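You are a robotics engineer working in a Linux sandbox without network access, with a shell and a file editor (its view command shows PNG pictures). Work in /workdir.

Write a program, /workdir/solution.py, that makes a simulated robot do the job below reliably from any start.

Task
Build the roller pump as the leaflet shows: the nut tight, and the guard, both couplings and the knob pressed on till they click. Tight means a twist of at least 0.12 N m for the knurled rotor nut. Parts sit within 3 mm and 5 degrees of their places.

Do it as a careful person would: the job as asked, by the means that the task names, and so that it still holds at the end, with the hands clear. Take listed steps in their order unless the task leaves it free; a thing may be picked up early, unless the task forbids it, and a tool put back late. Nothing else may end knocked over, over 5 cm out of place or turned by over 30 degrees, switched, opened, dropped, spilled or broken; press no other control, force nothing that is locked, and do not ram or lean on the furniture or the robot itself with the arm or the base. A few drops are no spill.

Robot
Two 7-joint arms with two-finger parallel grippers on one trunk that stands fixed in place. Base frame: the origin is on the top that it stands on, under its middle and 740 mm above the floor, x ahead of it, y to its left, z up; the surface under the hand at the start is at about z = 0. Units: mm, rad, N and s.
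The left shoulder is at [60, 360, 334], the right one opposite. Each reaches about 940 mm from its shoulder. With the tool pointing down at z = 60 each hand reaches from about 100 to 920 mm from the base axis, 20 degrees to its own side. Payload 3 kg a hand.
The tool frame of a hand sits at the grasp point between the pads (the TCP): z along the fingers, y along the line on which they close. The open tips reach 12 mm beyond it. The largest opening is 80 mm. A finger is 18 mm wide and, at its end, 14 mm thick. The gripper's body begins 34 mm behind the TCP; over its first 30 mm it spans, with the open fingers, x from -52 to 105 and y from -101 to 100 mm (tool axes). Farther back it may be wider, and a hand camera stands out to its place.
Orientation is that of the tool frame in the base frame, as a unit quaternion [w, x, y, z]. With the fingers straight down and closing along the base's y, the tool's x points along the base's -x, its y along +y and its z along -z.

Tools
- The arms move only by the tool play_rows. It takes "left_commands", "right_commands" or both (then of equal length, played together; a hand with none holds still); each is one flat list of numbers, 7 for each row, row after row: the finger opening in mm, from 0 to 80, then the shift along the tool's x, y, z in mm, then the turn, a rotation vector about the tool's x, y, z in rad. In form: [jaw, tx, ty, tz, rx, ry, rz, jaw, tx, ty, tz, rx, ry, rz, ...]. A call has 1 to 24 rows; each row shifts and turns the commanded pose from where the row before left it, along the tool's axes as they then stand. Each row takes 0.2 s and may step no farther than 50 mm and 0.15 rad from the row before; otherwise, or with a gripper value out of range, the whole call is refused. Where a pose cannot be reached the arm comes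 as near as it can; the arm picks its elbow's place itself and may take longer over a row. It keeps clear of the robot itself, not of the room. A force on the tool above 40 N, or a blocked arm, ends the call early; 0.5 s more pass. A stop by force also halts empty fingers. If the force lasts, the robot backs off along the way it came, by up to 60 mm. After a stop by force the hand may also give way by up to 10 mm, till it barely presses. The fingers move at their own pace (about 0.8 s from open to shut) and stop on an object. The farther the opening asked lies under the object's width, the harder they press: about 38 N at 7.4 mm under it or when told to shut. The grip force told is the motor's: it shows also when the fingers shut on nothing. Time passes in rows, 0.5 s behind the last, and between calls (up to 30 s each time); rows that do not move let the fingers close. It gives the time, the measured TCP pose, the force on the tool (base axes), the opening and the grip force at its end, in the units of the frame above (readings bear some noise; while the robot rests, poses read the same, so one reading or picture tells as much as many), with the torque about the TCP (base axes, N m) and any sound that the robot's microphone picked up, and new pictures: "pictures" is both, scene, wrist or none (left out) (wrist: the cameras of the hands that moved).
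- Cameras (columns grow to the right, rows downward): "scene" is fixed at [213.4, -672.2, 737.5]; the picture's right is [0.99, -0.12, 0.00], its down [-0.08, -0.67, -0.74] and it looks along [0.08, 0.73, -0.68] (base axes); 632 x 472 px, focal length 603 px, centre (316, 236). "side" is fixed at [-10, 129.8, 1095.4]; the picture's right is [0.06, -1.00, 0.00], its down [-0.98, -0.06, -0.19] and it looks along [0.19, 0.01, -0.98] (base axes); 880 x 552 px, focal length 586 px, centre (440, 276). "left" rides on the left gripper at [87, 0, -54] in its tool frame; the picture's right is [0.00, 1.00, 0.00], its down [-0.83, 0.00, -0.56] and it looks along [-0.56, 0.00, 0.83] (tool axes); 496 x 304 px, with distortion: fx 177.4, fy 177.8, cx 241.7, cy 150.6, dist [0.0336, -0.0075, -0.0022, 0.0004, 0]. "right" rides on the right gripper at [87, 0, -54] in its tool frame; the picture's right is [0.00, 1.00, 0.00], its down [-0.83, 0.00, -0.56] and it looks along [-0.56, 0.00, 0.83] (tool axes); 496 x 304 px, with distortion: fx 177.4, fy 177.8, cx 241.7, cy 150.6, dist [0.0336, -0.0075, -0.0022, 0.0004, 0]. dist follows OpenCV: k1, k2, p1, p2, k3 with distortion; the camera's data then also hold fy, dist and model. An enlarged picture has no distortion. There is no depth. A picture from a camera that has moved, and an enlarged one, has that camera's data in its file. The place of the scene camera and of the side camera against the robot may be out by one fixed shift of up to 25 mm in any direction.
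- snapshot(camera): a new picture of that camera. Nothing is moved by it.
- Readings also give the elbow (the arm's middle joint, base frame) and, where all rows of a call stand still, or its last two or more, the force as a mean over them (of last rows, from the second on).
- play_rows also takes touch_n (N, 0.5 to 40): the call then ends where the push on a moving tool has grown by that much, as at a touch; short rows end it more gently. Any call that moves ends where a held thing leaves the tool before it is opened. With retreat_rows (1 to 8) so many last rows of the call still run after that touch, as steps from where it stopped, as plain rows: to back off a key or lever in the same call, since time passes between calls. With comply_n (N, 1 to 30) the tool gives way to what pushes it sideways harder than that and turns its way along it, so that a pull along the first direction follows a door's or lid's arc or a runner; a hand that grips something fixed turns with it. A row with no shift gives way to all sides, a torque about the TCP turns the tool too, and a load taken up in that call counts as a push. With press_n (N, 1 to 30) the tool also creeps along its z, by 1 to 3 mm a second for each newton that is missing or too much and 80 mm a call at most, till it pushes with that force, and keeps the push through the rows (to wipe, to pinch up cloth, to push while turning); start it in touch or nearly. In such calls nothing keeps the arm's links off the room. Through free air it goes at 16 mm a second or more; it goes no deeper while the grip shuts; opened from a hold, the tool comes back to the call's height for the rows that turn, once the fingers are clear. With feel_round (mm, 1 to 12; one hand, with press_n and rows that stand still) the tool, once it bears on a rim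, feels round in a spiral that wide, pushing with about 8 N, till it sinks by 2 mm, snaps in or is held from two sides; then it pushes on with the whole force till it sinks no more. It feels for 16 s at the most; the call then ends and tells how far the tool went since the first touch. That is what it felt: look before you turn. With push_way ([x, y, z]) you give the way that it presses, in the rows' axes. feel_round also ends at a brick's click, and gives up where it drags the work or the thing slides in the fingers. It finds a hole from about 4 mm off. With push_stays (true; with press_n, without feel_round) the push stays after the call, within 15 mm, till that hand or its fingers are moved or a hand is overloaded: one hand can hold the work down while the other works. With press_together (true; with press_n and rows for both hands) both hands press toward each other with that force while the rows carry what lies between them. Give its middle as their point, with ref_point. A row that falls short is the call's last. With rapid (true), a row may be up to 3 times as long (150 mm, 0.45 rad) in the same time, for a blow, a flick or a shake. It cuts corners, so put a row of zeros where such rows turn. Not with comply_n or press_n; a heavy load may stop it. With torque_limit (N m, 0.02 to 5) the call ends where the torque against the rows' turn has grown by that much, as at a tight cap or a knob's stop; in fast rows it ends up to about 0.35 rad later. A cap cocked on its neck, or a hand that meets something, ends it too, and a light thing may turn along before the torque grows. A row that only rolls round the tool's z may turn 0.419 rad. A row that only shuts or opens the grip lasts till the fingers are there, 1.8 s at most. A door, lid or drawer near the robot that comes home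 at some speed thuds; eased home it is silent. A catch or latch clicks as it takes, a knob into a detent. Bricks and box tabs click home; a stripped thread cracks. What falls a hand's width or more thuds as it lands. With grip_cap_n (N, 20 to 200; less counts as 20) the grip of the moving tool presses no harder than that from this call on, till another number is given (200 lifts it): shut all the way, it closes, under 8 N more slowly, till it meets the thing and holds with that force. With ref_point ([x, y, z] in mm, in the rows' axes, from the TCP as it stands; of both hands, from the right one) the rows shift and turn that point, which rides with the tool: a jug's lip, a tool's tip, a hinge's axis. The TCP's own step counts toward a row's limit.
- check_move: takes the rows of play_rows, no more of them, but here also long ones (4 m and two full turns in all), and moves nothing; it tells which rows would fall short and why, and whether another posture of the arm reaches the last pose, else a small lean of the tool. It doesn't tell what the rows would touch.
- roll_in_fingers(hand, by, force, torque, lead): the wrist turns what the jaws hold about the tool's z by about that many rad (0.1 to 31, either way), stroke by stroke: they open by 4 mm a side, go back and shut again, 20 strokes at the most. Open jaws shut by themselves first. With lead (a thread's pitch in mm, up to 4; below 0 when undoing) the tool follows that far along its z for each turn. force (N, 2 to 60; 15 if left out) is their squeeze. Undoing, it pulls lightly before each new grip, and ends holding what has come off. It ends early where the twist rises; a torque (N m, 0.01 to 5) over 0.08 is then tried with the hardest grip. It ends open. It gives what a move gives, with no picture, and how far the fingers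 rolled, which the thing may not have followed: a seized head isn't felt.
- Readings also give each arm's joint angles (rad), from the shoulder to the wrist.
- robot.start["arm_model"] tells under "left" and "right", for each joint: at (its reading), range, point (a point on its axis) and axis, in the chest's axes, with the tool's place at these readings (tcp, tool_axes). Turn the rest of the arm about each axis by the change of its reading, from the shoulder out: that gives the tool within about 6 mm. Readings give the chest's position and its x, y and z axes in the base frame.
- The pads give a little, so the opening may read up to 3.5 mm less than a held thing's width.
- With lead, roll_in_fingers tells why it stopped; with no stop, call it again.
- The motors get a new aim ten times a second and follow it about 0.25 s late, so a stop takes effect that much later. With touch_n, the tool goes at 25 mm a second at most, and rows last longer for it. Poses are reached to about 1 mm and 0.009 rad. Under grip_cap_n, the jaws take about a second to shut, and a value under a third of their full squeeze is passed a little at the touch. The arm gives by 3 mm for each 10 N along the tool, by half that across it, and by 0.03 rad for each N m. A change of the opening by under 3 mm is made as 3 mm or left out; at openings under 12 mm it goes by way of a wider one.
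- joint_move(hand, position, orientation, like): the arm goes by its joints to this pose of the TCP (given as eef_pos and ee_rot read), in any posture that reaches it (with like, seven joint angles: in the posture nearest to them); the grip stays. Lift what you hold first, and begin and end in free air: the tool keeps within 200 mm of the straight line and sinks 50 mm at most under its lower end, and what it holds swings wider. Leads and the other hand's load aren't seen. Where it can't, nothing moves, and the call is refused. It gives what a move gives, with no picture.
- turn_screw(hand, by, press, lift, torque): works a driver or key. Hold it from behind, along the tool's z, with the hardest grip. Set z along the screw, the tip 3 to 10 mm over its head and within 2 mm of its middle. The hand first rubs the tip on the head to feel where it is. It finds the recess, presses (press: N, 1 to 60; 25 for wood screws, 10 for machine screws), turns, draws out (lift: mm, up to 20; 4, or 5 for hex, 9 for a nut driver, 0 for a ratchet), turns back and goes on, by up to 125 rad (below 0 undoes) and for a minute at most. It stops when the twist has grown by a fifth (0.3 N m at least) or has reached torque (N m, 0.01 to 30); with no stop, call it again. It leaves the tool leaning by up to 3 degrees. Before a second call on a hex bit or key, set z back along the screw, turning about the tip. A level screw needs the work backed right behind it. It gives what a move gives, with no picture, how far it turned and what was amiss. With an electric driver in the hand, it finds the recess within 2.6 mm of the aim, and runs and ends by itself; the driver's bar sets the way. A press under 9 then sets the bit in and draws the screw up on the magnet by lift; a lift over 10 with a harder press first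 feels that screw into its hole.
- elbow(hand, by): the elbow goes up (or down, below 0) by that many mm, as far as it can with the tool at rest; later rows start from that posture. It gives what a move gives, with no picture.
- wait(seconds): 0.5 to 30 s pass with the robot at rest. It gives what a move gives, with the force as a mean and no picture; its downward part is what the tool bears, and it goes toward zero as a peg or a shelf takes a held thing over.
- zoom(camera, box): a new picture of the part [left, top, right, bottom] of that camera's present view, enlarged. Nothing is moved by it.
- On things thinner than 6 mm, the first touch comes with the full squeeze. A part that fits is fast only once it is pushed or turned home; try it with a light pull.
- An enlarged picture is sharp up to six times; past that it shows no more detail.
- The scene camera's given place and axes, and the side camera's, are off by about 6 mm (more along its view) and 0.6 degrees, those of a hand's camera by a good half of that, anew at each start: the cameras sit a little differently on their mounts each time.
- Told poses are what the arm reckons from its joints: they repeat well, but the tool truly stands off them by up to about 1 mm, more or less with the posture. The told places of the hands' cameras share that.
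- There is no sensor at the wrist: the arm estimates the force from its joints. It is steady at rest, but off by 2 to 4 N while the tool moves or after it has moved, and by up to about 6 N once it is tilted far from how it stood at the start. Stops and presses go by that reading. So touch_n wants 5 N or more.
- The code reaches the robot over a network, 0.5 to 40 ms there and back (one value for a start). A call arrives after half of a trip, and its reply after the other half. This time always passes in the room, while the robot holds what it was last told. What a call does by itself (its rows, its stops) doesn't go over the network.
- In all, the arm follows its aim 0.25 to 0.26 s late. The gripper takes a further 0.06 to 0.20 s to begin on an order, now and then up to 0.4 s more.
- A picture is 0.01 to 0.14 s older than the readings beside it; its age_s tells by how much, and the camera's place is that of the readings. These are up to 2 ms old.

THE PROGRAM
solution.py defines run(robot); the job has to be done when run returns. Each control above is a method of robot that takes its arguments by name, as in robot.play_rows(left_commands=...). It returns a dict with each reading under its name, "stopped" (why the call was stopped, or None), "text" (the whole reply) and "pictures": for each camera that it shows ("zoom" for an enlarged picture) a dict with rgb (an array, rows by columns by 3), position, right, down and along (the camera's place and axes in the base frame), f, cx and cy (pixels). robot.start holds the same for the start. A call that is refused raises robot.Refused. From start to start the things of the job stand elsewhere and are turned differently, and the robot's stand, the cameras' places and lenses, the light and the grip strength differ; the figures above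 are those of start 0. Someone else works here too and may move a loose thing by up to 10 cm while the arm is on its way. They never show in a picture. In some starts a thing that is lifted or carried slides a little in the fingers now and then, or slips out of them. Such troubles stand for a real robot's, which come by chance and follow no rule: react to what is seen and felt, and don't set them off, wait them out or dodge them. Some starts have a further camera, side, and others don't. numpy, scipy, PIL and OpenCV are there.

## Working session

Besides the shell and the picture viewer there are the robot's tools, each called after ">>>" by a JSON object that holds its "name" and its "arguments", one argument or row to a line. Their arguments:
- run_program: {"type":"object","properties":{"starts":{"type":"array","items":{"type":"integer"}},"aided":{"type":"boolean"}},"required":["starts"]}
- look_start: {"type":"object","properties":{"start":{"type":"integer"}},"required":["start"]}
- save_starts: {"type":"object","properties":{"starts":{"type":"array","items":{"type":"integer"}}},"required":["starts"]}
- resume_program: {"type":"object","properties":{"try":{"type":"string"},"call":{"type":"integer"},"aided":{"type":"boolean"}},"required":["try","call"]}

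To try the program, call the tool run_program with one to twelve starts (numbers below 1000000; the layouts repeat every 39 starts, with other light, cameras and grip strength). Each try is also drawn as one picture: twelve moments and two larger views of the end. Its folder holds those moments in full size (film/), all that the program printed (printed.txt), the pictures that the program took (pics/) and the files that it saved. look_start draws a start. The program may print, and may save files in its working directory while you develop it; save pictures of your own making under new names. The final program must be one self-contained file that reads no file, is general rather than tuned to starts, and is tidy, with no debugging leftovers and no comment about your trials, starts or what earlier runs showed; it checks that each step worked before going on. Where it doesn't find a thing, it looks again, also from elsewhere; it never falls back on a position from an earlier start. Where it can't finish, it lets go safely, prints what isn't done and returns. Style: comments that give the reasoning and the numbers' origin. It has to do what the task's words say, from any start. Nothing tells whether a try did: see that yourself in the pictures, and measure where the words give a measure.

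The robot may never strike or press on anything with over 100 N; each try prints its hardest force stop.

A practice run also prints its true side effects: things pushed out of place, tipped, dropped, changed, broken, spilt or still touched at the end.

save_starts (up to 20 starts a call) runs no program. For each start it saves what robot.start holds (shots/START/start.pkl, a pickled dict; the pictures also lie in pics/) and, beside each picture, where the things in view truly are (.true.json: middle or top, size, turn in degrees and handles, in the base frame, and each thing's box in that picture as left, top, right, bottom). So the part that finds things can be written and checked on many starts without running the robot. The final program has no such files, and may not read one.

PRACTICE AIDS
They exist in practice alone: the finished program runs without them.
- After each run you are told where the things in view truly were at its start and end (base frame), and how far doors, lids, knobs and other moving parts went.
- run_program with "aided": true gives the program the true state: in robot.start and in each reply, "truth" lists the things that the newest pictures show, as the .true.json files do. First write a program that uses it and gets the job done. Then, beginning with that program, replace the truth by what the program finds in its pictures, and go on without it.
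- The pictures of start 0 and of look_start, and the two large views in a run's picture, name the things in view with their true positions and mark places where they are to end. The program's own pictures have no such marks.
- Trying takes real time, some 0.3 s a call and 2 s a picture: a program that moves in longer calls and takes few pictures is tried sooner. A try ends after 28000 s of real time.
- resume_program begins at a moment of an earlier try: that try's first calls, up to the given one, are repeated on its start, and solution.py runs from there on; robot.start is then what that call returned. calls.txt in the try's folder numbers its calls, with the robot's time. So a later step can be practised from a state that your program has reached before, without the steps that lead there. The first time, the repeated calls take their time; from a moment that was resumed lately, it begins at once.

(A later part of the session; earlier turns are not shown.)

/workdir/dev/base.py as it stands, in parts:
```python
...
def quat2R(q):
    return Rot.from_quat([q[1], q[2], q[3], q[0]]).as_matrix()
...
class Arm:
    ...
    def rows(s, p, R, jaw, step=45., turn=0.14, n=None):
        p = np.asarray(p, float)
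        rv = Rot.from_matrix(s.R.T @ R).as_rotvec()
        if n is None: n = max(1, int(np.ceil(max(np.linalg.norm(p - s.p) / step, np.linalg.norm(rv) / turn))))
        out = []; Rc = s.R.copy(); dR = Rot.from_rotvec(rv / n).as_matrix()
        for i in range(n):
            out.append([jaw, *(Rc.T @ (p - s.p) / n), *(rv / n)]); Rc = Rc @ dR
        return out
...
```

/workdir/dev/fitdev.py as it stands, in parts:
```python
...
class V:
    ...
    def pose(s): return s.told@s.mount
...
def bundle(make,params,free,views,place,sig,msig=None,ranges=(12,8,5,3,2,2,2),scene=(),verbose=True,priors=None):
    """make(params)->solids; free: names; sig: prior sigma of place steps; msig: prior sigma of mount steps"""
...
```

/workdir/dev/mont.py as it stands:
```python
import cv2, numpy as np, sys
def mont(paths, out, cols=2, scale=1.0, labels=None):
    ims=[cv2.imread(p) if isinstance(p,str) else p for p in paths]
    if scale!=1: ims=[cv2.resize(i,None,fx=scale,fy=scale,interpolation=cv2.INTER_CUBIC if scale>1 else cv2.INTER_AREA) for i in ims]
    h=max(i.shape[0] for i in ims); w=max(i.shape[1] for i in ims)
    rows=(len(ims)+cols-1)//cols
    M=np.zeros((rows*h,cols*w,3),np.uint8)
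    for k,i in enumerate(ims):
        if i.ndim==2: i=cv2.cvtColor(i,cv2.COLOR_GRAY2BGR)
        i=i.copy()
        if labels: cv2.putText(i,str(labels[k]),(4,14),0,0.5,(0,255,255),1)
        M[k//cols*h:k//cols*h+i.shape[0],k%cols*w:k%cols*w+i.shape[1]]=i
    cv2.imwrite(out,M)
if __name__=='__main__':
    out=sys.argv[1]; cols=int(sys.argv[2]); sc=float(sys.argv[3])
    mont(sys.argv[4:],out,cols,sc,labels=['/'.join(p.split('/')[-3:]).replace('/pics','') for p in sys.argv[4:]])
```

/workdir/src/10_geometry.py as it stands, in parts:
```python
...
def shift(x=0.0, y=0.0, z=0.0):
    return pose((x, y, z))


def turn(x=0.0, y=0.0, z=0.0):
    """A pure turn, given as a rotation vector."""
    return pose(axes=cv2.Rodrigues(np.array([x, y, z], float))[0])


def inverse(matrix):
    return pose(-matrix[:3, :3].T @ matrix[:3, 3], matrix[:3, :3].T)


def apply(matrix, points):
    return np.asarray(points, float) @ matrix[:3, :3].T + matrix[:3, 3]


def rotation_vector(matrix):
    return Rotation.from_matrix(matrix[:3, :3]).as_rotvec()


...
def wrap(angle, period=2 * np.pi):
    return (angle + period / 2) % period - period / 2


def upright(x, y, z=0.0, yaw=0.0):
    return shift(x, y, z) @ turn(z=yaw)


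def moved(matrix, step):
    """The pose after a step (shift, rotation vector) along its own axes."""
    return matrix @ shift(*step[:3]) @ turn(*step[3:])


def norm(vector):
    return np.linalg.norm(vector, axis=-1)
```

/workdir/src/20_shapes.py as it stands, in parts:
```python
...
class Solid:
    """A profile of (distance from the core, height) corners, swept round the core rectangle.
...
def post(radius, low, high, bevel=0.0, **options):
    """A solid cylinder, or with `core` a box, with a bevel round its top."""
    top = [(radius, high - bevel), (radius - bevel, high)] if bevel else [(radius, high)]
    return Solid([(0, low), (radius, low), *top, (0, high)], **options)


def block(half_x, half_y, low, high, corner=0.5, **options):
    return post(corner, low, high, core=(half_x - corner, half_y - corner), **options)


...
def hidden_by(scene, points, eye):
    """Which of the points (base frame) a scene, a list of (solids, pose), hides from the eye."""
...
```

```bash
cd /workdir
cat > dev/ba2.py <<'E'
exec(open('/workdir/dev/fitdev.py').read())
from base import quat2R
L=[e for e in pickle.load(open('runs/006_start0/log.pkl','rb')) if e['tag'] in('ring','stud')]
def make(p):
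    return [Solid([(p['ri'],0),(p['ro'],0),(p['ro'],p['h']-0.6),(p['ro']-0.6,p['h']),(p['ri']+0.6,p['h']),(p['ri'],p['h']-0.6)]),
      block(p['la'],p['lb'],0,p['lh'],corner=1,at=(p['lx'],p['ly'])),block(p['la'],p['lb'],0,p['lh'],corner=1,at=(p['lx'],-p['ly'])),
      post(p['sr'],p['qh'],p['sh'],bevel=1.2),block(p['q'],p['q'],1.5,p['qh'])]
p0=dict(ri=38.4,ro=42,h=5,la=7.8,lb=2.3,lh=6,lx=62,ly=29.05,sr=3,sh=48.2,qh=25,q=3.9)
NOM=pose([86.8,0,-53.6],np.array([[0,1,0],[-0.8268,0,-0.5625],[-0.5625,0,0.8268]]).T)
for PIX in (-0.5,0):
  for mode in ('cam','mixed'):
    vs=[V(e['pic']) for e in L]
    if mode=='mixed':
        for v,e in zip(vs,L): v.told=pose(e['read']['right_eef_pos'],(v.told@inverse(NOM))[:3,:3])@NOM
    pl=upright(225.2,71.5,46,-np.pi/2)
    for v in vs: v.mount=shift(3.4,1.4,6)
    print(PIX,mode)
    p,pl=bundle(make,p0,[],vs,pl,[5,5,5,0.01,0.01,0.1],[3,3,3,.006,.006,.006],ranges=(15,10,8,5,3,2,2,2))
    D=[]
    for v in vs:
        _,q=bundle(make,p,[],[v],pl,[3,3,3,0,0,0.01],verbose=False,ranges=(5,3,2)); D.append(q[:3,3]-pl[:3,3])
    D=np.array(D); print('sd',D.std(0),'pair diff in cam frame',np.mean([(a-b)@v.pose[:3,:3] for a,b,v in zip(D[::2],D[1::2],vs[::2])],0), np.std(D[::2]-D[1::2],0))
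T=[]
for s in range(39):
    st=pickle.load(open(f'shots/{s}/start.pkl','rb'))
    T.append([np.r_[(M:=inverse(pose(st[h+'_eef_pos'],quat2R(st[h+'_ee_rot'])))@V(st['pictures'][h]).told)[:3,3],M[:3,2]] for h in('left','right')])
print(np.mean(T,0),np.std(T,0))
E
python3 dev/ba2.py | grep -v '^{}'
```

```text
-0.5 cam
place [225.324  70.993  46.163] yaw -89.85 lean 0.33 mount [3.477 1.817 5.964] [-0.029  0.332 -0.288]
361:0.61/0.90 365:0.80/0.67 410:0.66/0.80 371:0.58/0.88 285:0.55/0.89 309:0.67/0.81 326:0.56/0.90 364:0.63/0.91 324:0.41/0.93 372:0.49/0.91 365:0.84/0.82 378:0.86/0.66 348:0.43/0.96 372:0.46/0.95 390:0.52/0.98 397:0.78/0.81 412:0.64/0.86 404:0.45/0.92 426:0.35/0.97 362:0.45/0.95 358:0.49/0.93 373:0.57/0.90 358:0.65/0.78 372:0.79/0.79
sd [0.114 0.083 0.193] pair diff in cam frame [0.002 0.016 0.087] [0.087 0.041 0.06 ]
-0.5 mixed
place [225.226  71.94   46.149] yaw -90.27 lean 0.17 mount [3.695 1.07  6.245] [-0.378  0.171  0.099]
359:0.61/0.92 368:0.64/0.81 409:0.70/0.83 374:0.56/0.86 284:0.46/0.95 308:0.46/0.94 326:0.47/0.92 364:0.42/0.92 324:0.91/0.64 372:1.07/0.51 365:0.67/0.85 377:0.51/0.89 348:0.29/0.98 373:0.37/0.97 383:0.94/0.67 396:0.96/0.57 412:0.70/0.79 403:0.62/0.82 426:0.41/0.97 363:0.54/0.95 358:0.34/0.97 372:0.43/0.94 357:0.76/0.78 374:0.48/0.94
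sd [0.145 0.1   0.148] pair diff in cam frame [ 0.016 -0.007  0.005] [0.012 0.055 0.055]
0 cam
place [225.327  70.994  46.145] yaw -89.86 lean 0.32 mount [3.506 1.877 5.955] [-0.053  0.367 -0.278]
361:0.56/0.91 365:0.84/0.65 410:0.64/0.81 370:0.60/0.88 285:0.56/0.89 309:0.62/0.88 326:0.57/0.90 364:0.63/0.92 324:0.44/0.93 372:0.48/0.92 365:0.81/0.85 378:0.90/0.57 348:0.40/0.97 372:0.49/0.95 388:0.57/0.96 397:0.74/0.84 412:0.66/0.86 404:0.42/0.92 426:0.35/0.97 362:0.54/0.94 358:0.50/0.93 372:0.51/0.91 359:0.67/0.78 372:0.74/0.83
sd [0.111 0.086 0.193] pair diff in cam frame [-0.04  -0.028  0.106] [0.071 0.046 0.056]
0 mixed
place [225.227  71.939  46.134] yaw -90.3 lean 0.17 mount [3.735 1.163 6.257] [-0.39  0.2   0.11]
359:0.57/0.93 368:0.68/0.79 409:0.70/0.82 375:0.53/0.87 284:0.48/0.94 308:0.45/0.95 326:0.50/0.92 364:0.40/0.93 324:0.86/0.72 372:1.11/0.48 365:0.67/0.86 377:0.51/0.88 348:0.32/0.98 372:0.37/0.97 383:0.89/0.72 396:0.99/0.54 412:0.68/0.79 403:0.61/0.82 426:0.40/0.98 364:0.59/0.93 358:0.35/0.97 372:0.42/0.93 357:0.77/0.78 374:0.44/0.94
sd [0.148 0.096 0.154] pair diff in cam frame [-0.026 -0.054  0.022] [0.036 0.059 0.049]
[[ 86.661  -0.077 -54.082  -0.562  -0.      0.827]
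 [ 86.547   0.039 -53.379  -0.562  -0.      0.827]] [[0.602 0.74  0.18  0.001 0.001 0.001]
 [0.496 0.531 0.271 0.001 0.001 0.001]]
```

```bash
cd /workdir; cat > src/00_head.py <<'E'
"""Builds the roller pump of the leaflet with two arms and their hand cameras."""

import itertools
from dataclasses import dataclass, field

import cv2
import numpy as np
from scipy.spatial.transform import Rotation


E
cat > src/40_views.py <<'E'
# ---------------------------------------------------------------------------------------------
# Pictures, and fitting a shape's edges to them
# ---------------------------------------------------------------------------------------------

class View:
    """An enlarged (so undistorted) picture of a hand camera, with the tool's pose at the time."""

    def __init__(self, picture, tool, camera, scene=()):
        self.rgb, self.tool, self.camera, self.scene = picture["rgb"], tool, camera, list(scene)
        self.focal = picture["f"]
        self.centre = np.array([picture["cx"], picture["cy"]]) - 0.5  # to pixel indices
        self.size = np.array(self.rgb.shape[1::-1])
        lab = cv2.cvtColor(self.rgb.astype(np.float32) / 255, cv2.COLOR_RGB2Lab)
        # Colour counts for more than brightness, since shadows change only the latter.
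        self.lab = cv2.GaussianBlur(lab * np.float32([1, 1.5, 1.5]), (0, 0), 0.8)

    @property
    def pose(self):
        return self.tool @ self.camera.mount

    @property
    def eye(self):
        return self.pose[:3, 3]

    def depth(self, points):
        return apply(inverse(self.pose), points)[..., 2]

    def project(self, points):
        local = apply(inverse(self.pose), points)
        return local[..., :2] / np.maximum(local[..., 2:], 1) * self.focal + self.centre

    def on_level(self, pixels, height):
        """Where the rays of these pixels meet the level plane at that height."""
        slopes = (np.asarray(pixels, float) - self.centre) / self.focal
        rays = np.concatenate([slopes, np.ones_like(slopes[..., :1])], -1) @ self.pose[:3, :3].T
        return self.eye + rays * (height - self.eye[2]) / np.minimum(rays[..., 2:], -1e-3)

    def holds(self, pixels, margin=3):
        return ((pixels > margin) & (pixels < self.size - 1 - margin)).all(-1)

    def sample(self, image, pixels):
        pixels = pixels.astype(np.float32)
        return cv2.remap(image, pixels[..., 0], pixels[..., 1], cv2.INTER_LINEAR,
                         borderMode=cv2.BORDER_REPLICATE)

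    def edges(self, solids, place, scene=()):
        """Points (base frame) on the shape's visible lines, and their normals in the picture."""
        eye = apply(inverse(place), self.eye)
        spacing = 5 * max(self.depth(place[:3, 3]), 60) / self.focal  # a point every 5 pixels
        lines = [line for solid in solids if solid.drawn for line in solid.edges(eye, spacing)]
        points = apply(place, np.vstack([line[0] for line in lines]))
        tangents = np.vstack([line[1] for line in lines]) @ place[:3, :3].T
        keep = self.holds(self.project(points))
        keep[keep] = ~hidden_by([(solids, place), *scene, *self.scene], points[keep], self.eye)
        points, tangents = points[keep], tangents[keep]
        along = self.project(points + 0.1 * tangents) - self.project(points)
        along /= norm(along)[:, None] + 1e-9
        return points, np.column_stack([-along[:, 1], along[:, 0]])

    def nearest_edges(self, points, normals, reach):
        """How far along each normal the best edge within reach (pixels) lies, and its contrast."""
        offsets = np.arange(-reach - 1, reach + 1.01, 0.5)
        line = self.project(points)[:, None] + offsets[:, None] * normals[:, None]
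        aside = 1.5 * normals[:, None, ::-1] * [1, -1]
        colours = sum(self.sample(self.lab, line + k * aside) for k in (-1, 0, 1)) / 3
        contrast = norm(colours[:, 2:] - colours[:, :-2])
        left, middle, right = contrast[:, :-2], contrast[:, 1:-1], contrast[:, 2:]
        offsets = offsets[2:-2]
        merit = np.sqrt(middle) * np.exp(-0.8 * (offsets / reach) ** 2)
        merit[(middle < left) | (middle <= right)] = 0
        best = np.arange(len(points)), merit.argmax(1)
        bend = np.minimum(left[best] - 2 * middle[best] + right[best], -1e-6)
        fine = np.clip(0.25 * (left[best] - right[best]) / bend, -0.5, 0.5)
        return offsets[best[1]] + fine, np.where(merit[best] > 0, middle[best], 0)


def support(solids, place, views, scene=()):
    """The share of the shape's visible lines that have an edge in the pictures, 0 to 1."""
    hits = []
    for view in views:
        points, normals = view.edges(solids, place, scene)
        if len(points):
            offsets, contrast = view.nearest_edges(points, normals, 3)
            # Grain and wood give contrasts up to about 1; true edges lie within 1.5 pixels.
            hits.append(np.clip(contrast - 0.8, 0, 1) * np.clip(2 - np.abs(offsets), 0, 1))
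    return float(np.concatenate(hits).mean()) if sum(map(len, hits)) > 12 else 0.0


def fit(solids, place, views, freedom, reach, scene=(), mount_freedom=(0,) * 6):
    """Move a shape till its lines lie on the pictures' edges; returns its pose.

    `freedom` is how far (mm, rad) it may be off along and about its own axes, 0 for not at all;
    `reach` (mm) is how far edges are looked for at first. With `mount_freedom`, the mount of the
    views' camera is adjusted too.
    """
    spread = np.array([*freedom, *mount_freedom], float)
    free = spread > 0
    total = np.zeros(12)
    for share in (1, 0.8, 0.6, 0.4, 0.25, 0.15, 0, 0):
        rows, misses, weights, scales = [], [], [], []
        for view in views:
            points, normals = view.edges(solids, place, scene)
            if len(points) < 5:
                continue
            seen = apply(inverse(view.pose), points)
            pixels = max(2.5, share * reach * view.focal / seen[:, 2].mean())
            offsets, contrast = view.nearest_edges(points, normals, pixels)
            # How each point moves along its normal as it moves in the camera's frame.
            slope = np.column_stack([normals, -(normals * seen[:, :2]).sum(1) / seen[:, 2]])
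            slope *= view.focal / seen[:, 2:]
            own = slope @ view.pose[:3, :3].T @ place[:3, :3]
            rows.append(np.hstack([own, np.cross(apply(inverse(place), points), own),
                                   -slope, -np.cross(seen, slope)]))
            misses.append(offsets)
            weights.append(np.clip(contrast / 3, 0, 1) ** 2)
            scales.append(np.full(len(points), pixels))
        if not rows:
            break
        rows = np.vstack(rows)[:, free]
        misses, weights, scales = map(np.concatenate, (misses, weights, scales))
        step = np.zeros(12)
        # Neighbouring points share their errors, so each counts a tenth against the prior.
        for tolerance in (0.8, 0.5, 0.35, 0.3, 0.3):
            left = (misses - rows @ step[free]) / (tolerance * scales)
            weighted = rows.T * (0.1 * weights / (1 + left ** 2) ** 2)
            step[free] = np.linalg.solve(weighted @ rows + np.diag(spread[free] ** -2),
                                         weighted @ misses - total[free] / spread[free] ** 2)
        total += step
        place = moved(place, step[:6])
        views[0].camera.mount = moved(views[0].camera.mount, step[6:])
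    return place


E
cat > src/60_arm.py <<'E'
# ---------------------------------------------------------------------------------------------
# An arm with its hand and camera
# ---------------------------------------------------------------------------------------------

SHOULDERS = {"left": np.array([60.0, 360.0]), "right": np.array([60.0, -360.0])}
DOWN = pose(axes=np.diag([-1.0, 1.0, -1.0]))  # fingers down, camera on the robot's side


def hand_pose(position, yaw=0.0, tilt=0.0):
    """A tool pose: fingers down, turned by yaw, then leaned so that the camera rises."""
    return shift(*position) @ turn(z=yaw) @ DOWN @ turn(y=tilt)


def picture_axes(picture):
    u, _, v = np.linalg.svd(np.column_stack([picture[k] for k in ("right", "down", "along")]))
    return u @ v


class Camera:
    """A hand camera. `told` is its given pose in the tool frame, `mount` the calibrated one."""

    def __init__(self, picture, tool):
        self.told = inverse(tool) @ pose(picture["position"], picture_axes(picture))
        self.mount = self.told.copy()
        self.calibrated = False
        self.matrix = np.array([[picture["f"], 0, picture["cx"]],
                                [0, picture.get("fy", picture["f"]), picture["cy"]], [0, 0, 1]])
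        self.distortion = np.array(picture.get("dist", np.zeros(5)), float)
        self.size = np.array(picture["rgb"].shape[1::-1])

    def box_round(self, points):
        """The smallest box of the picture's shape, inside it, round points in the tool frame."""
        local = apply(inverse(self.mount), points)
        local[:, 2] = np.maximum(local[:, 2], norm(local[:, :2]) / 2)  # keep the lens model valid
        pixels = cv2.projectPoints(local, np.zeros(3), np.zeros(3), self.matrix, self.distortion)
        low, high = pixels[0][:, 0].min(0), pixels[0][:, 0].max(0)
        half = self.size / 2 * np.clip(((high - low) / self.size).max(), 1 / 6, 1)  # sharp to 6 x
        middle = np.clip((low + high) / 2, half, self.size - half)
        return [int(round(edge)) for edge in (*(middle - half), *(middle + half))]


class Arm:
    def __init__(self, robot, side):
        self.robot, self.side = robot, side
        self.note(robot.start)
        self.aim, self.jaw = self.tool, self.width
        self.camera = Camera(robot.start["pictures"][side], self.tool)

    def note(self, reply):
        self.reply = reply
        w, x, y, z = reply[f"{self.side}_ee_rot"]
        self.tool = pose(reply[f"{self.side}_eef_pos"], Rotation.from_quat([x, y, z, w]).as_matrix())
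        self.width = reply[f"{self.side}_gripper_width"]
        self.force = np.array(reply.get(f"{self.side}_mean force", reply[f"{self.side}_force"]))
        self.joints = reply[f"{self.side}_joint angles"]

    def rows(self, path, jaw, step, swing, start=None):
        """Rows that lead through the poses of the path, in steps of at most so many mm and rad."""
        rows, here = [], self.aim if start is None else start
        for goal in path:
            way, angle = goal[:3, 3] - here[:3, 3], rotation_vector(inverse(here) @ goal)
            count = int(max(norm(way) / step, norm(angle) / swing) - 1e-6) + 1
            for k in range(count):
                axes = (here @ turn(*angle * k / count))[:3, :3]
                rows.append([jaw, *axes.T @ way / count, *angle / count])
            here = goal
        return rows

    def commands(self, rows):
        return {f"{self.side}_commands": [float(value) for row in rows for value in row]}

    def play(self, rows, **options):
        """Play rows, 24 to a call; returns why they were stopped, or None."""
        for first in range(0, len(rows), 24):
            self.note(self.robot.play_rows(**self.commands(rows[first:first + 24]),
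                                           pictures="none", **options))
            if self.reply["stopped"]:
                break
        return self.reply["stopped"]

    def still(self, count):
        return [[self.jaw, 0, 0, 0, 0, 0, 0]] * count

    def move(self, *path, jaw=None, step=40.0, swing=0.14, rest=0, **options):
        """Go through the poses; returns why the move was stopped, or None."""
        self.jaw = self.jaw if jaw is None else jaw
        stopped = self.play(self.rows(path, self.jaw, step, swing) + self.still(rest), **options)
        self.aim = self.tool if stopped else path[-1]
        return stopped

    def reaches(self, path, jaw=None):
        """Whether the arm can go through these poses, clear of the robot itself."""
        rows = self.rows(path, self.jaw if jaw is None else jaw, 1000, 3)
        try:
            return "fall short" not in self.robot.check_move(**self.commands(rows))["text"]
        except self.robot.Refused:
            return False

    def way_to(self, goal, start, height, spin):
        """Poses from start to goal: up, round the shoulder at that height, and down again.

        The hand turns about the vertical by `spin` whole turns more than it has to.
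        """
        shoulder = SHOULDERS[self.side]
        ends = [end[:2, 3] - shoulder for end in (start, goal)]
        radii, bearings = norm(ends), [np.arctan2(end[1], end[0]) for end in ends]
        yaw = wrap(np.arctan2(*goal[1::-1, 1]) - np.arctan2(*start[1::-1, 1]))
        rest = rotation_vector(inverse(turn(z=yaw) @ start) @ goal)
        yaw += spin * 2 * np.pi
        heights = [max(end[2, 3], height) for end in (start, goal)]
        count = 1 + int(max(abs(bearings[1] - bearings[0]) / 0.45, abs(yaw) / 1.5))
        path = []
        for share in np.linspace(0, 1, count + 1):
            radius, bearing, z = (np.interp(share, (0, 1), pair) for pair in (radii, bearings, heights))
            axes = turn(z=share * yaw) @ start @ turn(*share * rest)
            level = shoulder + radius * np.array([np.cos(bearing), np.sin(bearing)])
            path.append(pose((*level, z), axes[:3, :3]))
        return path[start[2, 3] >= height:] + [goal] * int(goal[2, 3] < height)

    def look(self, points):
        """An enlarged picture of the region round these points (base frame)."""
        box = self.camera.box_round(apply(inverse(self.tool), points))
        picture = self.robot.zoom(camera=self.side, box=box)["pictures"]["zoom"]
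        # A picture's axes are told ten times as finely as the tool's own.
        tool = pose(self.tool[:3, 3], picture_axes(picture) @ self.camera.told[:3, :3].T)
        view = View(picture, tool, self.camera, [(fingers(self.width), tool)])
        DUMP(self, view, picture)  #DEV
        return view


def fingers(width):
    """The fingers in the tool frame, as far as they hide things from the camera."""
    parts = []
    for side in (-1, 1):
        parts.append(block(9.5, 8.5, -9.5, 12.5, at=(0, side * (width / 2 + 6.5))))
        parts.append(block(12, 12, -38, -9.5, at=(0, side * (width / 2 + 16))))
    return parts


def ball(centre, radius):
    """Six points that stand for a ball, for framing a picture."""
    return np.asarray(centre, float) + radius * np.vstack([np.eye(3), -np.eye(3)])


E
cat > dev/dump.py <<'E'
import pickle, time, os
_DUMPS = [0]; TAG = ['']
def DUMP(arm, view, picture, **extra):
    _DUMPS[0] += 1
    pickle.dump(dict(picture=picture, tool=view.tool, mount=arm.camera.mount, told=arm.camera.told, side=arm.side, width=arm.width, tag=TAG[0], joints=arm.joints, **extra), open(f'v{_DUMPS[0]:03d}.pkl', 'wb'))
    view.number = _DUMPS[0]
E
cat > dev/build.py <<'E'
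"""build.py final | build.py dev [extra files...] -> solution.py"""
import sys, glob, re
mode=sys.argv[1]; out=''
for f in sorted(glob.glob('/workdir/src/*.py')):
    for line in open(f):
        if '#DEV' in line:
            code,repl=line.split('#DEV',1); ind=re.match(r' *',code).group()
            if mode=='final' or repl.strip():
                if repl.strip(): out+=ind+repl.strip()+'\n'
                continue
        out+=line
if mode!='final':
    for f in ['/workdir/dev/dump.py']+sys.argv[2:]: out+='\n'+open(f).read()
open('/workdir/solution.py','w').write(out.rstrip('\n')+'\n')
E
cat > dev/x_survey.py <<'E'
def run(robot):
    arms = {s: Arm(robot, s) for s in ('left', 'right')}
    for side, sg in (('left', 1), ('right', -1)):
        a = arms[side]
        g = hand_pose((390, sg * 260, 420), 0, 0.45)
        path = a.way_to(g, a.aim, 400, 0)
        ok = a.reaches(path); s = a.move(*path, rest=1)
        print(side, ok, s, a.tool[:3, 3].round(), a.joints)
    for side, sg in (('left', 1), ('right', -1)):
        a = arms[side]
        TAG[0] = 'survey'
        for y in (400, 80):
            for x in (150, 400):
                a.look([[x + dx, sg * y + dy, 0] for dx in (-170, 170) for dy in (-200, 200)])
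        a.look(ball([300, sg * 200, 0], 500))
E
python3 dev/build.py dev dev/x_survey.py
```

```text
(no output)
```

>>> {"name": "run_program", "arguments": {
  "starts": [0,4,8]
}}

```text
start 0: the program crashed; ended at 0 s after 0 calls; force stops 0; side effects: none; picture: runs/009_start0/film.png
truly, at the start (base frame, mm): pump rotor middle [331.0, 211.0, 16.0], turned 114.0 degrees; nylon roller middle [493.0, 401.0, 9.0], turned 140.0 degrees; nylon roller middle [240.0, 258.0, 9.0], turned 47.0 degrees; nylon roller middle [91.0, 52.0, 9.0], turned -134.0 degrees; nylon roller middle [289.0, 275.0, 9.0], turned 88.0 degrees; rotor plate middle [193.0, 341.0, 4.0], turned -87.0 degrees; hose cassette middle [357.0, 73.0, 25.0], turned -58.0 degrees; knurled rotor nut middle [438.0, 219.0, 7.0], turned -84.0 degrees; rotor guard middle [249.0, -219.0, 12.0], turned 166.0 degrees; inlet coupling middle [140.0, 176.0, 9.0], turned 157.0 degrees; outlet coupling middle [304.0, -74.0, 9.0], turned -158.0 degrees; speed knob middle [382.0, -204.0, 9.0], turned 48.0 degrees; pump leaflet middle [573.0, 34.0, 133.0], turned -89.0 degrees; thumb nut middle [310.0, 555.0, 9.0], turned 90.0 degrees; reading knob middle [385.0, 640.0, 9.0], turned 90.0 degrees; thumb nut middle [310.0, 620.0, 9.0], turned 90.0 degrees
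truly, at the end (base frame, mm): pump rotor middle [331.0, 211.0, 16.0], turned 114.0 degrees; nylon roller middle [493.0, 401.0, 9.0], turned 140.0 degrees; nylon roller middle [240.0, 258.0, 9.0], turned 47.0 degrees; nylon roller middle [91.0, 52.0, 9.0], turned -134.0 degrees; nylon roller middle [289.0, 275.0, 9.0], turned 88.0 degrees; rotor plate middle [193.0, 341.0, 4.0], turned -87.0 degrees; hose cassette middle [357.0, 73.0, 25.0], turned -58.0 degrees; knurled rotor nut middle [438.0, 219.0, 7.0], turned -84.0 degrees; rotor guard middle [249.0, -219.0, 12.0], turned 166.0 degrees; inlet coupling middle [140.0, 176.0, 9.0], turned 157.0 degrees; outlet coupling middle [304.0, -74.0, 9.0], turned -158.0 degrees; speed knob middle [382.0, -204.0, 9.0], turned 48.0 degrees; pump leaflet middle [573.0, 34.0, 133.0], turned -89.0 degrees; thumb nut middle [310.0, 555.0, 9.0], turned 90.0 degrees; reading knob middle [385.0, 640.0, 9.0], turned 90.0 degrees; thumb nut middle [310.0, 620.0, 9.0], turned 90.0 degrees
Traceback (most recent call last):
  File "solution.py", line 498, in run
    path = a.way_to(g, a.aim, 400, 0)
  File "solution.py", line 458, in way_to
    return path[start[2, 3] >= height:] + [goal] * int(goal[2, 3] < height)
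           ~~~~^^^^^^^^^^^^^^^^^^^^^^^^
TypeError: slice indices must be integers or None or have an __index__ method

start 4: the program crashed; ended at 0 s after 0 calls; force stops 0; side effects: none; picture: runs/009_start4/film.png
truly, at the start (base frame, mm): pump rotor middle [328.0, 338.0, 16.0], turned -13.0 degrees; nylon roller middle [262.0, -116.0, 9.0], turned 23.0 degrees; nylon roller middle [146.0, 272.0, 9.0], turned 43.0 degrees; nylon roller middle [348.0, -176.0, 9.0], turned 28.0 degrees; nylon roller middle [498.0, 296.0, 9.0], turned 157.0 degrees; rotor plate middle [341.0, 223.0, 4.0], turned 97.0 degrees; hose cassette middle [71.0, 144.0, 25.0], turned -49.0 degrees; knurled rotor nut middle [423.0, 135.0, 7.0], turned 169.0 degrees; rotor guard middle [123.0, -170.0, 12.0], turned 85.0 degrees; inlet coupling middle [455.0, -26.0, 9.0], turned -112.0 degrees; outlet coupling middle [123.0, -18.0, 9.0], turned 59.0 degrees; speed knob middle [310.0, -130.0, 9.0], turned -2.0 degrees; pump leaflet middle [598.0, -74.0, 133.0], turned -92.0 degrees; thumb nut middle [360.0, 555.0, 9.0], turned 90.0 degrees; reading knob middle [435.0, 640.0, 9.0], turned 90.0 degrees; thumb nut middle [360.0, 620.0, 9.0], turned 90.0 degrees
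truly, at the end (base frame, mm): pump rotor middle [328.0, 338.0, 16.0], turned -13.0 degrees; nylon roller middle [262.0, -116.0, 9.0], turned 23.0 degrees; nylon roller middle [146.0, 272.0, 9.0], turned 43.0 degrees; nylon roller middle [348.0, -176.0, 9.0], turned 28.0 degrees; nylon roller middle [498.0, 296.0, 9.0], turned 157.0 degrees; rotor plate middle [341.0, 223.0, 4.0], turned 97.0 degrees; hose cassette middle [71.0, 144.0, 25.0], turned -49.0 degrees; knurled rotor nut middle [423.0, 135.0, 7.0], turned 169.0 degrees; rotor guard middle [123.0, -170.0, 12.0], turned 85.0 degrees; inlet coupling middle [455.0, -26.0, 9.0], turned -112.0 degrees; outlet coupling middle [123.0, -18.0, 9.0], turned 59.0 degrees; speed knob middle [310.0, -130.0, 9.0], turned -2.0 degrees; pump leaflet middle [598.0, -74.0, 133.0], turned -92.0 degrees; thumb nut middle [360.0, 555.0, 9.0], turned 90.0 degrees; reading knob middle [435.0, 640.0, 9.0], turned 90.0 degrees; thumb nut middle [360.0, 620.0, 9.0], turned 90.0 degrees
Traceback (most recent call last):
  File "solution.py", line 498, in run
    path = a.way_to(g, a.aim, 400, 0)
  File "solution.py", line 458, in way_to
    return path[start[2, 3] >= height:] + [goal] * int(goal[2, 3] < height)
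           ~~~~^^^^^^^^^^^^^^^^^^^^^^^^
TypeError: slice indices must be integers or None or have an __index__ method

start 8: the program crashed; ended at 0 s after 0 calls; force stops 0; side effects: none; picture: runs/009_start8/film.png
truly, at the start (base frame, mm): pump rotor middle [161.0, 52.0, 16.0], turned 14.0 degrees; nylon roller middle [254.0, 33.0, 9.0], turned -67.0 degrees; nylon roller middle [278.0, -81.0, 9.0], turned -131.0 degrees; nylon roller middle [252.0, 309.0, 9.0], turned 25.0 degrees; nylon roller middle [291.0, 181.0, 9.0], turned 92.0 degrees; rotor plate middle [361.0, 225.0, 4.0], turned 32.0 degrees; hose cassette middle [292.0, -202.0, 25.0], turned 171.0 degrees; knurled rotor nut middle [11.0, 256.0, 7.0], turned -16.0 degrees; rotor guard middle [202.0, -531.0, 12.0], turned -112.0 degrees; inlet coupling middle [321.0, -387.0, 9.0], turned 27.0 degrees; outlet coupling middle [306.0, 70.0, 9.0], turned -30.0 degrees; speed knob middle [40.0, -229.0, 9.0], turned 152.0 degrees; pump leaflet middle [521.0, -116.0, 133.0], turned -90.0 degrees
truly, at the end (base frame, mm): pump rotor middle [161.0, 52.0, 16.0], turned 14.0 degrees; nylon roller middle [254.0, 33.0, 9.0], turned -67.0 degrees; nylon roller middle [278.0, -81.0, 9.0], turned -131.0 degrees; nylon roller middle [252.0, 309.0, 9.0], turned 25.0 degrees; nylon roller middle [291.0, 181.0, 9.0], turned 92.0 degrees; rotor plate middle [361.0, 225.0, 4.0], turned 32.0 degrees; hose cassette middle [292.0, -202.0, 25.0], turned 171.0 degrees; knurled rotor nut middle [11.0, 256.0, 7.0], turned -16.0 degrees; rotor guard middle [202.0, -531.0, 12.0], turned -112.0 degrees; inlet coupling middle [321.0, -387.0, 9.0], turned 27.0 degrees; outlet coupling middle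 [306.0, 70.0, 9.0], turned -30.0 degrees; speed knob middle [40.0, -229.0, 9.0], turned 152.0 degrees; pump leaflet middle [521.0, -116.0, 133.0], turned -90.0 degrees
Traceback (most recent call last):
  File "solution.py", line 498, in run
    path = a.way_to(g, a.aim, 400, 0)
  File "solution.py", line 458, in way_to
    return path[start[2, 3] >= height:] + [goal] * int(goal[2, 3] < height)
           ~~~~^^^^^^^^^^^^^^^^^^^^^^^^
TypeError: slice indices must be integers or None or have an __index__ method
```

```bash
cd /workdir; ls runs; d=$(ls -d runs/*start8 | tail -1); python3 dev/mont.py view/a.png 4 0.85 $(ls $d/pics/*zoom.png)
```

```text
003_start0
004_start0
005_start1
006_start0
007_start0
008_start0
009_start0
009_start4
009_start8ls: cannot access 'runs/009_start8/pics/*zoom.png': No such file or directory
Traceback (most recent call last):
  File "/workdir/dev/mont.py", line 16, in <module>
    mont(sys.argv[4:],out,cols,sc,labels=['/'.join(p.split('/')[-3:]).replace('/pics','') for p in sys.argv[4:]])
    ~~~~^^^^^^^^^^^^^^^^^^^^^^^^^^^^^^^^^^^^^^^^^^^^^^^^^^^^^^^^^^^^^^^^^^^^^^^^^^^^^^^^^^^^^^^^^^^^^^^^^^^^^^^^^
  File "/workdir/dev/mont.py", line 5, in mont
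    h=max(i.shape[0] for i in ims); w=max(i.shape[1] for i in ims)
ValueError: max() iterable argument is empty
```

View /workdir/view/a.png

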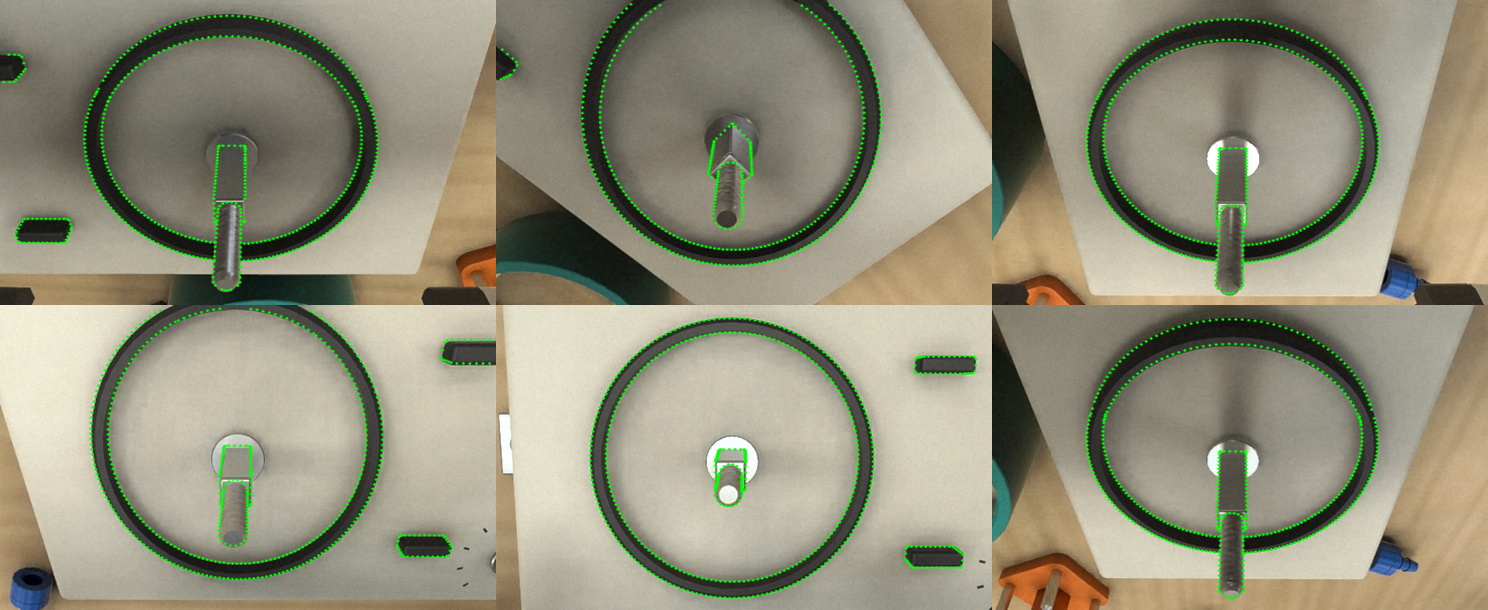

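```bash
cd /workdir; sed -i 's/return path\[start\[2, 3\] >= height:\]/return path[int(start[2, 3] >= height):]/' src/60_arm.py
cat > dev/mock.py <<'E'
"""Smoke test: perfect motion, blank pictures."""
import pickle, numpy as np, runpy, os, sys, tempfile
from scipy.spatial.transform import Rotation as Rot
class Refused(Exception): pass
class Mock:
    Refused=Refused
    def __init__(s,n=0):
        s.start=pickle.load(open(f'/workdir/shots/{n}/start.pkl','rb')); s.st={k:v for k,v in s.start.items() if k!='pictures'}; s.n=0
        import json; s.start['truth']=json.load(open(f'/workdir/shots/{n}/pics/000_side.true.json'))['things']
    def R(s,h): w,x,y,z=s.st[h+'_ee_rot']; return Rot.from_quat([x,y,z,w]).as_matrix()
    def play_rows(s,pictures='none',**kw):
        s.n+=1
        for h in('left','right'):
            if h+'_commands' in kw:
                rows=np.reshape(kw[h+'_commands'],(-1,7)); assert 1<=len(rows)<=24
                p=np.array(s.st[h+'_eef_pos']); R=s.R(h)
                for r in rows:
                    assert np.linalg.norm(r[1:4])<=50 and (np.linalg.norm(r[4:])<=0.15 or abs(r[4])+abs(r[5])<1e-9 and abs(r[6])<=0.419) and 0<=r[0]<=80,r
                    p=p+R@r[1:4]; R=R@Rot.from_rotvec(r[4:]).as_matrix()
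                q=Rot.from_matrix(R).as_quat(); s.st[h+'_eef_pos']=list(p); s.st[h+'_ee_rot']=[q[3],*q[:3]]; s.st[h+'_gripper_width']=rows[-1,0]
        return dict(s.st,pictures={})
    def check_move(s,**kw): return dict(text='every row is in reach')
    def wait(s,**kw): return dict(s.st,pictures={})
    def zoom(s,camera,box):
        assert 0<=box[0]<box[2]<=496 and 0<=box[1]<box[3]<=304,box
        R=s.R(camera); k=496/(box[2]-box[0])
        return dict(pictures=dict(zoom=dict(rgb=np.random.randint(100,104,(305,496,3)).astype(np.uint8),position=s.st[camera+'_eef_pos']+R@[87,0,-54],right=R@[0,1,0],down=R@[-.827,0,-.562],along=R@[-.562,0,.827],f=177*k,cx=(242-box[0])*k,cy=(151-box[1])*k)))
if __name__=='__main__':
    g=runpy.run_path('/workdir/solution.py'); os.chdir(tempfile.mkdtemp()); m=Mock(int(sys.argv[1]) if sys.argv[1:] else 0); g['run'](m); print('mock ok',m.n)
E
python3 dev/build.py dev dev/x_survey.py; python3 dev/mock.py
```

```text
left True None [390. 260. 420.] [-0.098, -0.59, -0.021, 2.529, -0.016, 1.204, -0.112]
right True None [ 390. -260.  420.] [0.6, 0.07, 0.093, 2.128, -0.009, 0.944, 0.696]
mock ok 2
```

>>> {"name": "run_program", "arguments": {
  "starts": [0,4,8]
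}}

```text
start 0: the program ran to its end; ended at 5 s after 14 calls; force stops 0; side effects: none; picture: runs/010_start0/film.png
truly, at the start (base frame, mm): pump rotor middle [331.0, 211.0, 16.0], turned 114.0 degrees; nylon roller middle [493.0, 401.0, 9.0], turned 140.0 degrees; nylon roller middle [240.0, 258.0, 9.0], turned 47.0 degrees; nylon roller middle [91.0, 52.0, 9.0], turned -134.0 degrees; nylon roller middle [289.0, 275.0, 9.0], turned 88.0 degrees; rotor plate middle [193.0, 341.0, 4.0], turned -87.0 degrees; hose cassette middle [357.0, 73.0, 25.0], turned -58.0 degrees; knurled rotor nut middle [438.0, 219.0, 7.0], turned -84.0 degrees; rotor guard middle [249.0, -219.0, 12.0], turned 166.0 degrees; inlet coupling middle [140.0, 176.0, 9.0], turned 157.0 degrees; outlet coupling middle [304.0, -74.0, 9.0], turned -158.0 degrees; speed knob middle [382.0, -204.0, 9.0], turned 48.0 degrees; pump leaflet middle [573.0, 34.0, 133.0], turned -89.0 degrees; thumb nut middle [310.0, 555.0, 9.0], turned 90.0 degrees; reading knob middle [385.0, 640.0, 9.0], turned 90.0 degrees; thumb nut middle [310.0, 620.0, 9.0], turned 90.0 degrees
truly, at the end (base frame, mm): pump rotor middle [331.0, 211.0, 16.0], turned 114.0 degrees; nylon roller middle [493.0, 401.0, 9.0], turned 140.0 degrees; nylon roller middle [240.0, 258.0, 9.0], turned 47.0 degrees; nylon roller middle [91.0, 52.0, 9.0], turned -134.0 degrees; nylon roller middle [289.0, 275.0, 9.0], turned 88.0 degrees; rotor plate middle [193.0, 341.0, 4.0], turned -87.0 degrees; hose cassette middle [357.0, 73.0, 25.0], turned -58.0 degrees; knurled rotor nut middle [438.0, 219.0, 7.0], turned -84.0 degrees; rotor guard middle [249.0, -219.0, 12.0], turned 166.0 degrees; inlet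 coupling middle [140.0, 176.0, 9.0], turned 157.0 degrees; outlet coupling middle [304.0, -74.0, 9.0], turned -158.0 degrees; speed knob middle [382.0, -204.0, 9.0], turned 48.0 degrees; pump leaflet middle [573.0, 34.0, 133.0], turned -89.0 degrees
left True None [389. 260. 420.] [0.023, -0.391, 0.178, 2.199, 0.141, 1.768, 0.164]
right True None [ 390. -261.  420.] [0.4, -0.386, -0.145, 2.199, 0.065, 1.756, 0.272]

start 4: the program crashed; ended at 0 s after 2 calls; force stops 0; side effects: none; picture: runs/010_start4/film.png
truly, at the start (base frame, mm): pump rotor middle [328.0, 338.0, 16.0], turned -13.0 degrees; nylon roller middle [262.0, -116.0, 9.0], turned 23.0 degrees; nylon roller middle [146.0, 272.0, 9.0], turned 43.0 degrees; nylon roller middle [348.0, -176.0, 9.0], turned 28.0 degrees; nylon roller middle [498.0, 296.0, 9.0], turned 157.0 degrees; rotor plate middle [341.0, 223.0, 4.0], turned 97.0 degrees; hose cassette middle [71.0, 144.0, 25.0], turned -49.0 degrees; knurled rotor nut middle [423.0, 135.0, 7.0], turned 169.0 degrees; rotor guard middle [123.0, -170.0, 12.0], turned 85.0 degrees; inlet coupling middle [455.0, -26.0, 9.0], turned -112.0 degrees; outlet coupling middle [123.0, -18.0, 9.0], turned 59.0 degrees; speed knob middle [310.0, -130.0, 9.0], turned -2.0 degrees; pump leaflet middle [598.0, -74.0, 133.0], turned -92.0 degrees; thumb nut middle [360.0, 555.0, 9.0], turned 90.0 degrees; reading knob middle [435.0, 640.0, 9.0], turned 90.0 degrees; thumb nut middle [360.0, 620.0, 9.0], turned 90.0 degrees
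truly, at the end (base frame, mm): pump rotor middle [328.0, 338.0, 16.0], turned -13.0 degrees; nylon roller middle [262.0, -116.0, 9.0], turned 23.0 degrees; nylon roller middle [146.0, 272.0, 9.0], turned 43.0 degrees; nylon roller middle [348.0, -176.0, 9.0], turned 28.0 degrees; nylon roller middle [498.0, 296.0, 9.0], turned 157.0 degrees; rotor plate middle [341.0, 223.0, 4.0], turned 97.0 degrees; hose cassette middle [71.0, 144.0, 25.0], turned -49.0 degrees; knurled rotor nut middle [423.0, 135.0, 7.0], turned 169.0 degrees; rotor guard middle [123.0, -170.0, 12.0], turned 85.0 degrees; inlet coupling middle [455.0, -26.0, 9.0], turned -112.0 degrees; outlet coupling middle [123.0, -18.0, 9.0], turned 59.0 degrees; speed knob middle [310.0, -130.0, 9.0], turned -2.0 degrees; pump leaflet middle [598.0, -74.0, 133.0], turned -92.0 degrees; thumb nut middle [360.0, 555.0, 9.0], turned 90.0 degrees; reading knob middle [435.0, 640.0, 9.0], turned 90.0 degrees; thumb nut middle [360.0, 620.0, 9.0], turned 90.0 degrees
Traceback (most recent call last):
  File "solution.py", line 499, in run
    ok = a.reaches(path); s = a.move(*path, rest=1)
                              ~~~~~~^^^^^^^^^^^^^^^
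  File "solution.py", line 427, in move
    stopped = self.play(self.rows(path, self.jaw, step, swing) + self.still(rest), **options)
  File "solution.py", line 415, in play
    self.note(self.robot.play_rows(**self.commands(rows[first:first + 24]),
              ~~~~~~~~~~~~~~~~~~~~^^^^^^^^^^^^^^^^^^^^^^^^^^^^^^^^^^^^^^^^^
Refused: 80.1 is not a number from 0 to 80

start 8: the program ran to its end; ended at 5 s after 14 calls; force stops 0; side effects: none; picture: runs/010_start8/film.png
truly, at the start (base frame, mm): pump rotor middle [161.0, 52.0, 16.0], turned 14.0 degrees; nylon roller middle [254.0, 33.0, 9.0], turned -67.0 degrees; nylon roller middle [278.0, -81.0, 9.0], turned -131.0 degrees; nylon roller middle [252.0, 309.0, 9.0], turned 25.0 degrees; nylon roller middle [291.0, 181.0, 9.0], turned 92.0 degrees; rotor plate middle [361.0, 225.0, 4.0], turned 32.0 degrees; hose cassette middle [292.0, -202.0, 25.0], turned 171.0 degrees; knurled rotor nut middle [11.0, 256.0, 7.0], turned -16.0 degrees; rotor guard middle [202.0, -531.0, 12.0], turned -112.0 degrees; inlet coupling middle [321.0, -387.0, 9.0], turned 27.0 degrees; outlet coupling middle [306.0, 70.0, 9.0], turned -30.0 degrees; speed knob middle [40.0, -229.0, 9.0], turned 152.0 degrees; pump leaflet middle [521.0, -116.0, 133.0], turned -90.0 degrees
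truly, at the end (base frame, mm): pump rotor middle [161.0, 52.0, 16.0], turned 14.0 degrees; nylon roller middle [254.0, 33.0, 9.0], turned -67.0 degrees; nylon roller middle [278.0, -81.0, 9.0], turned -131.0 degrees; nylon roller middle [252.0, 309.0, 9.0], turned 25.0 degrees; nylon roller middle [291.0, 181.0, 9.0], turned 92.0 degrees; rotor plate middle [361.0, 225.0, 4.0], turned 32.0 degrees; hose cassette middle [292.0, -202.0, 25.0], turned 171.0 degrees; knurled rotor nut middle [11.0, 256.0, 7.0], turned -16.0 degrees; rotor guard middle [202.0, -531.0, 12.0], turned -112.0 degrees; inlet coupling middle [321.0, -387.0, 9.0], turned 27.0 degrees; outlet coupling middle [306.0, 70.0, 9.0], turned -30.0 degrees; speed knob middle [40.0, -229.0, 9.0], turned 152.0 degrees; pump leaflet middle [521.0, -116.0, 133.0], turned -90.0 degrees
left True None [390. 261. 420.] [0.255, -0.38, -0.023, 2.199, 0.096, 1.759, 0.23]
right True None [ 390. -261.  420.] [-0.017, -0.393, 0.209, 2.199, 0.15, 1.77, 0.159]
```

```bash
cd /workdir; d=$(ls -d runs/*start8 | tail -1); python3 dev/mont.py view/a.png 4 0.85 $(ls $d/pics/*zoom.png)
```

```text
(no output)
```

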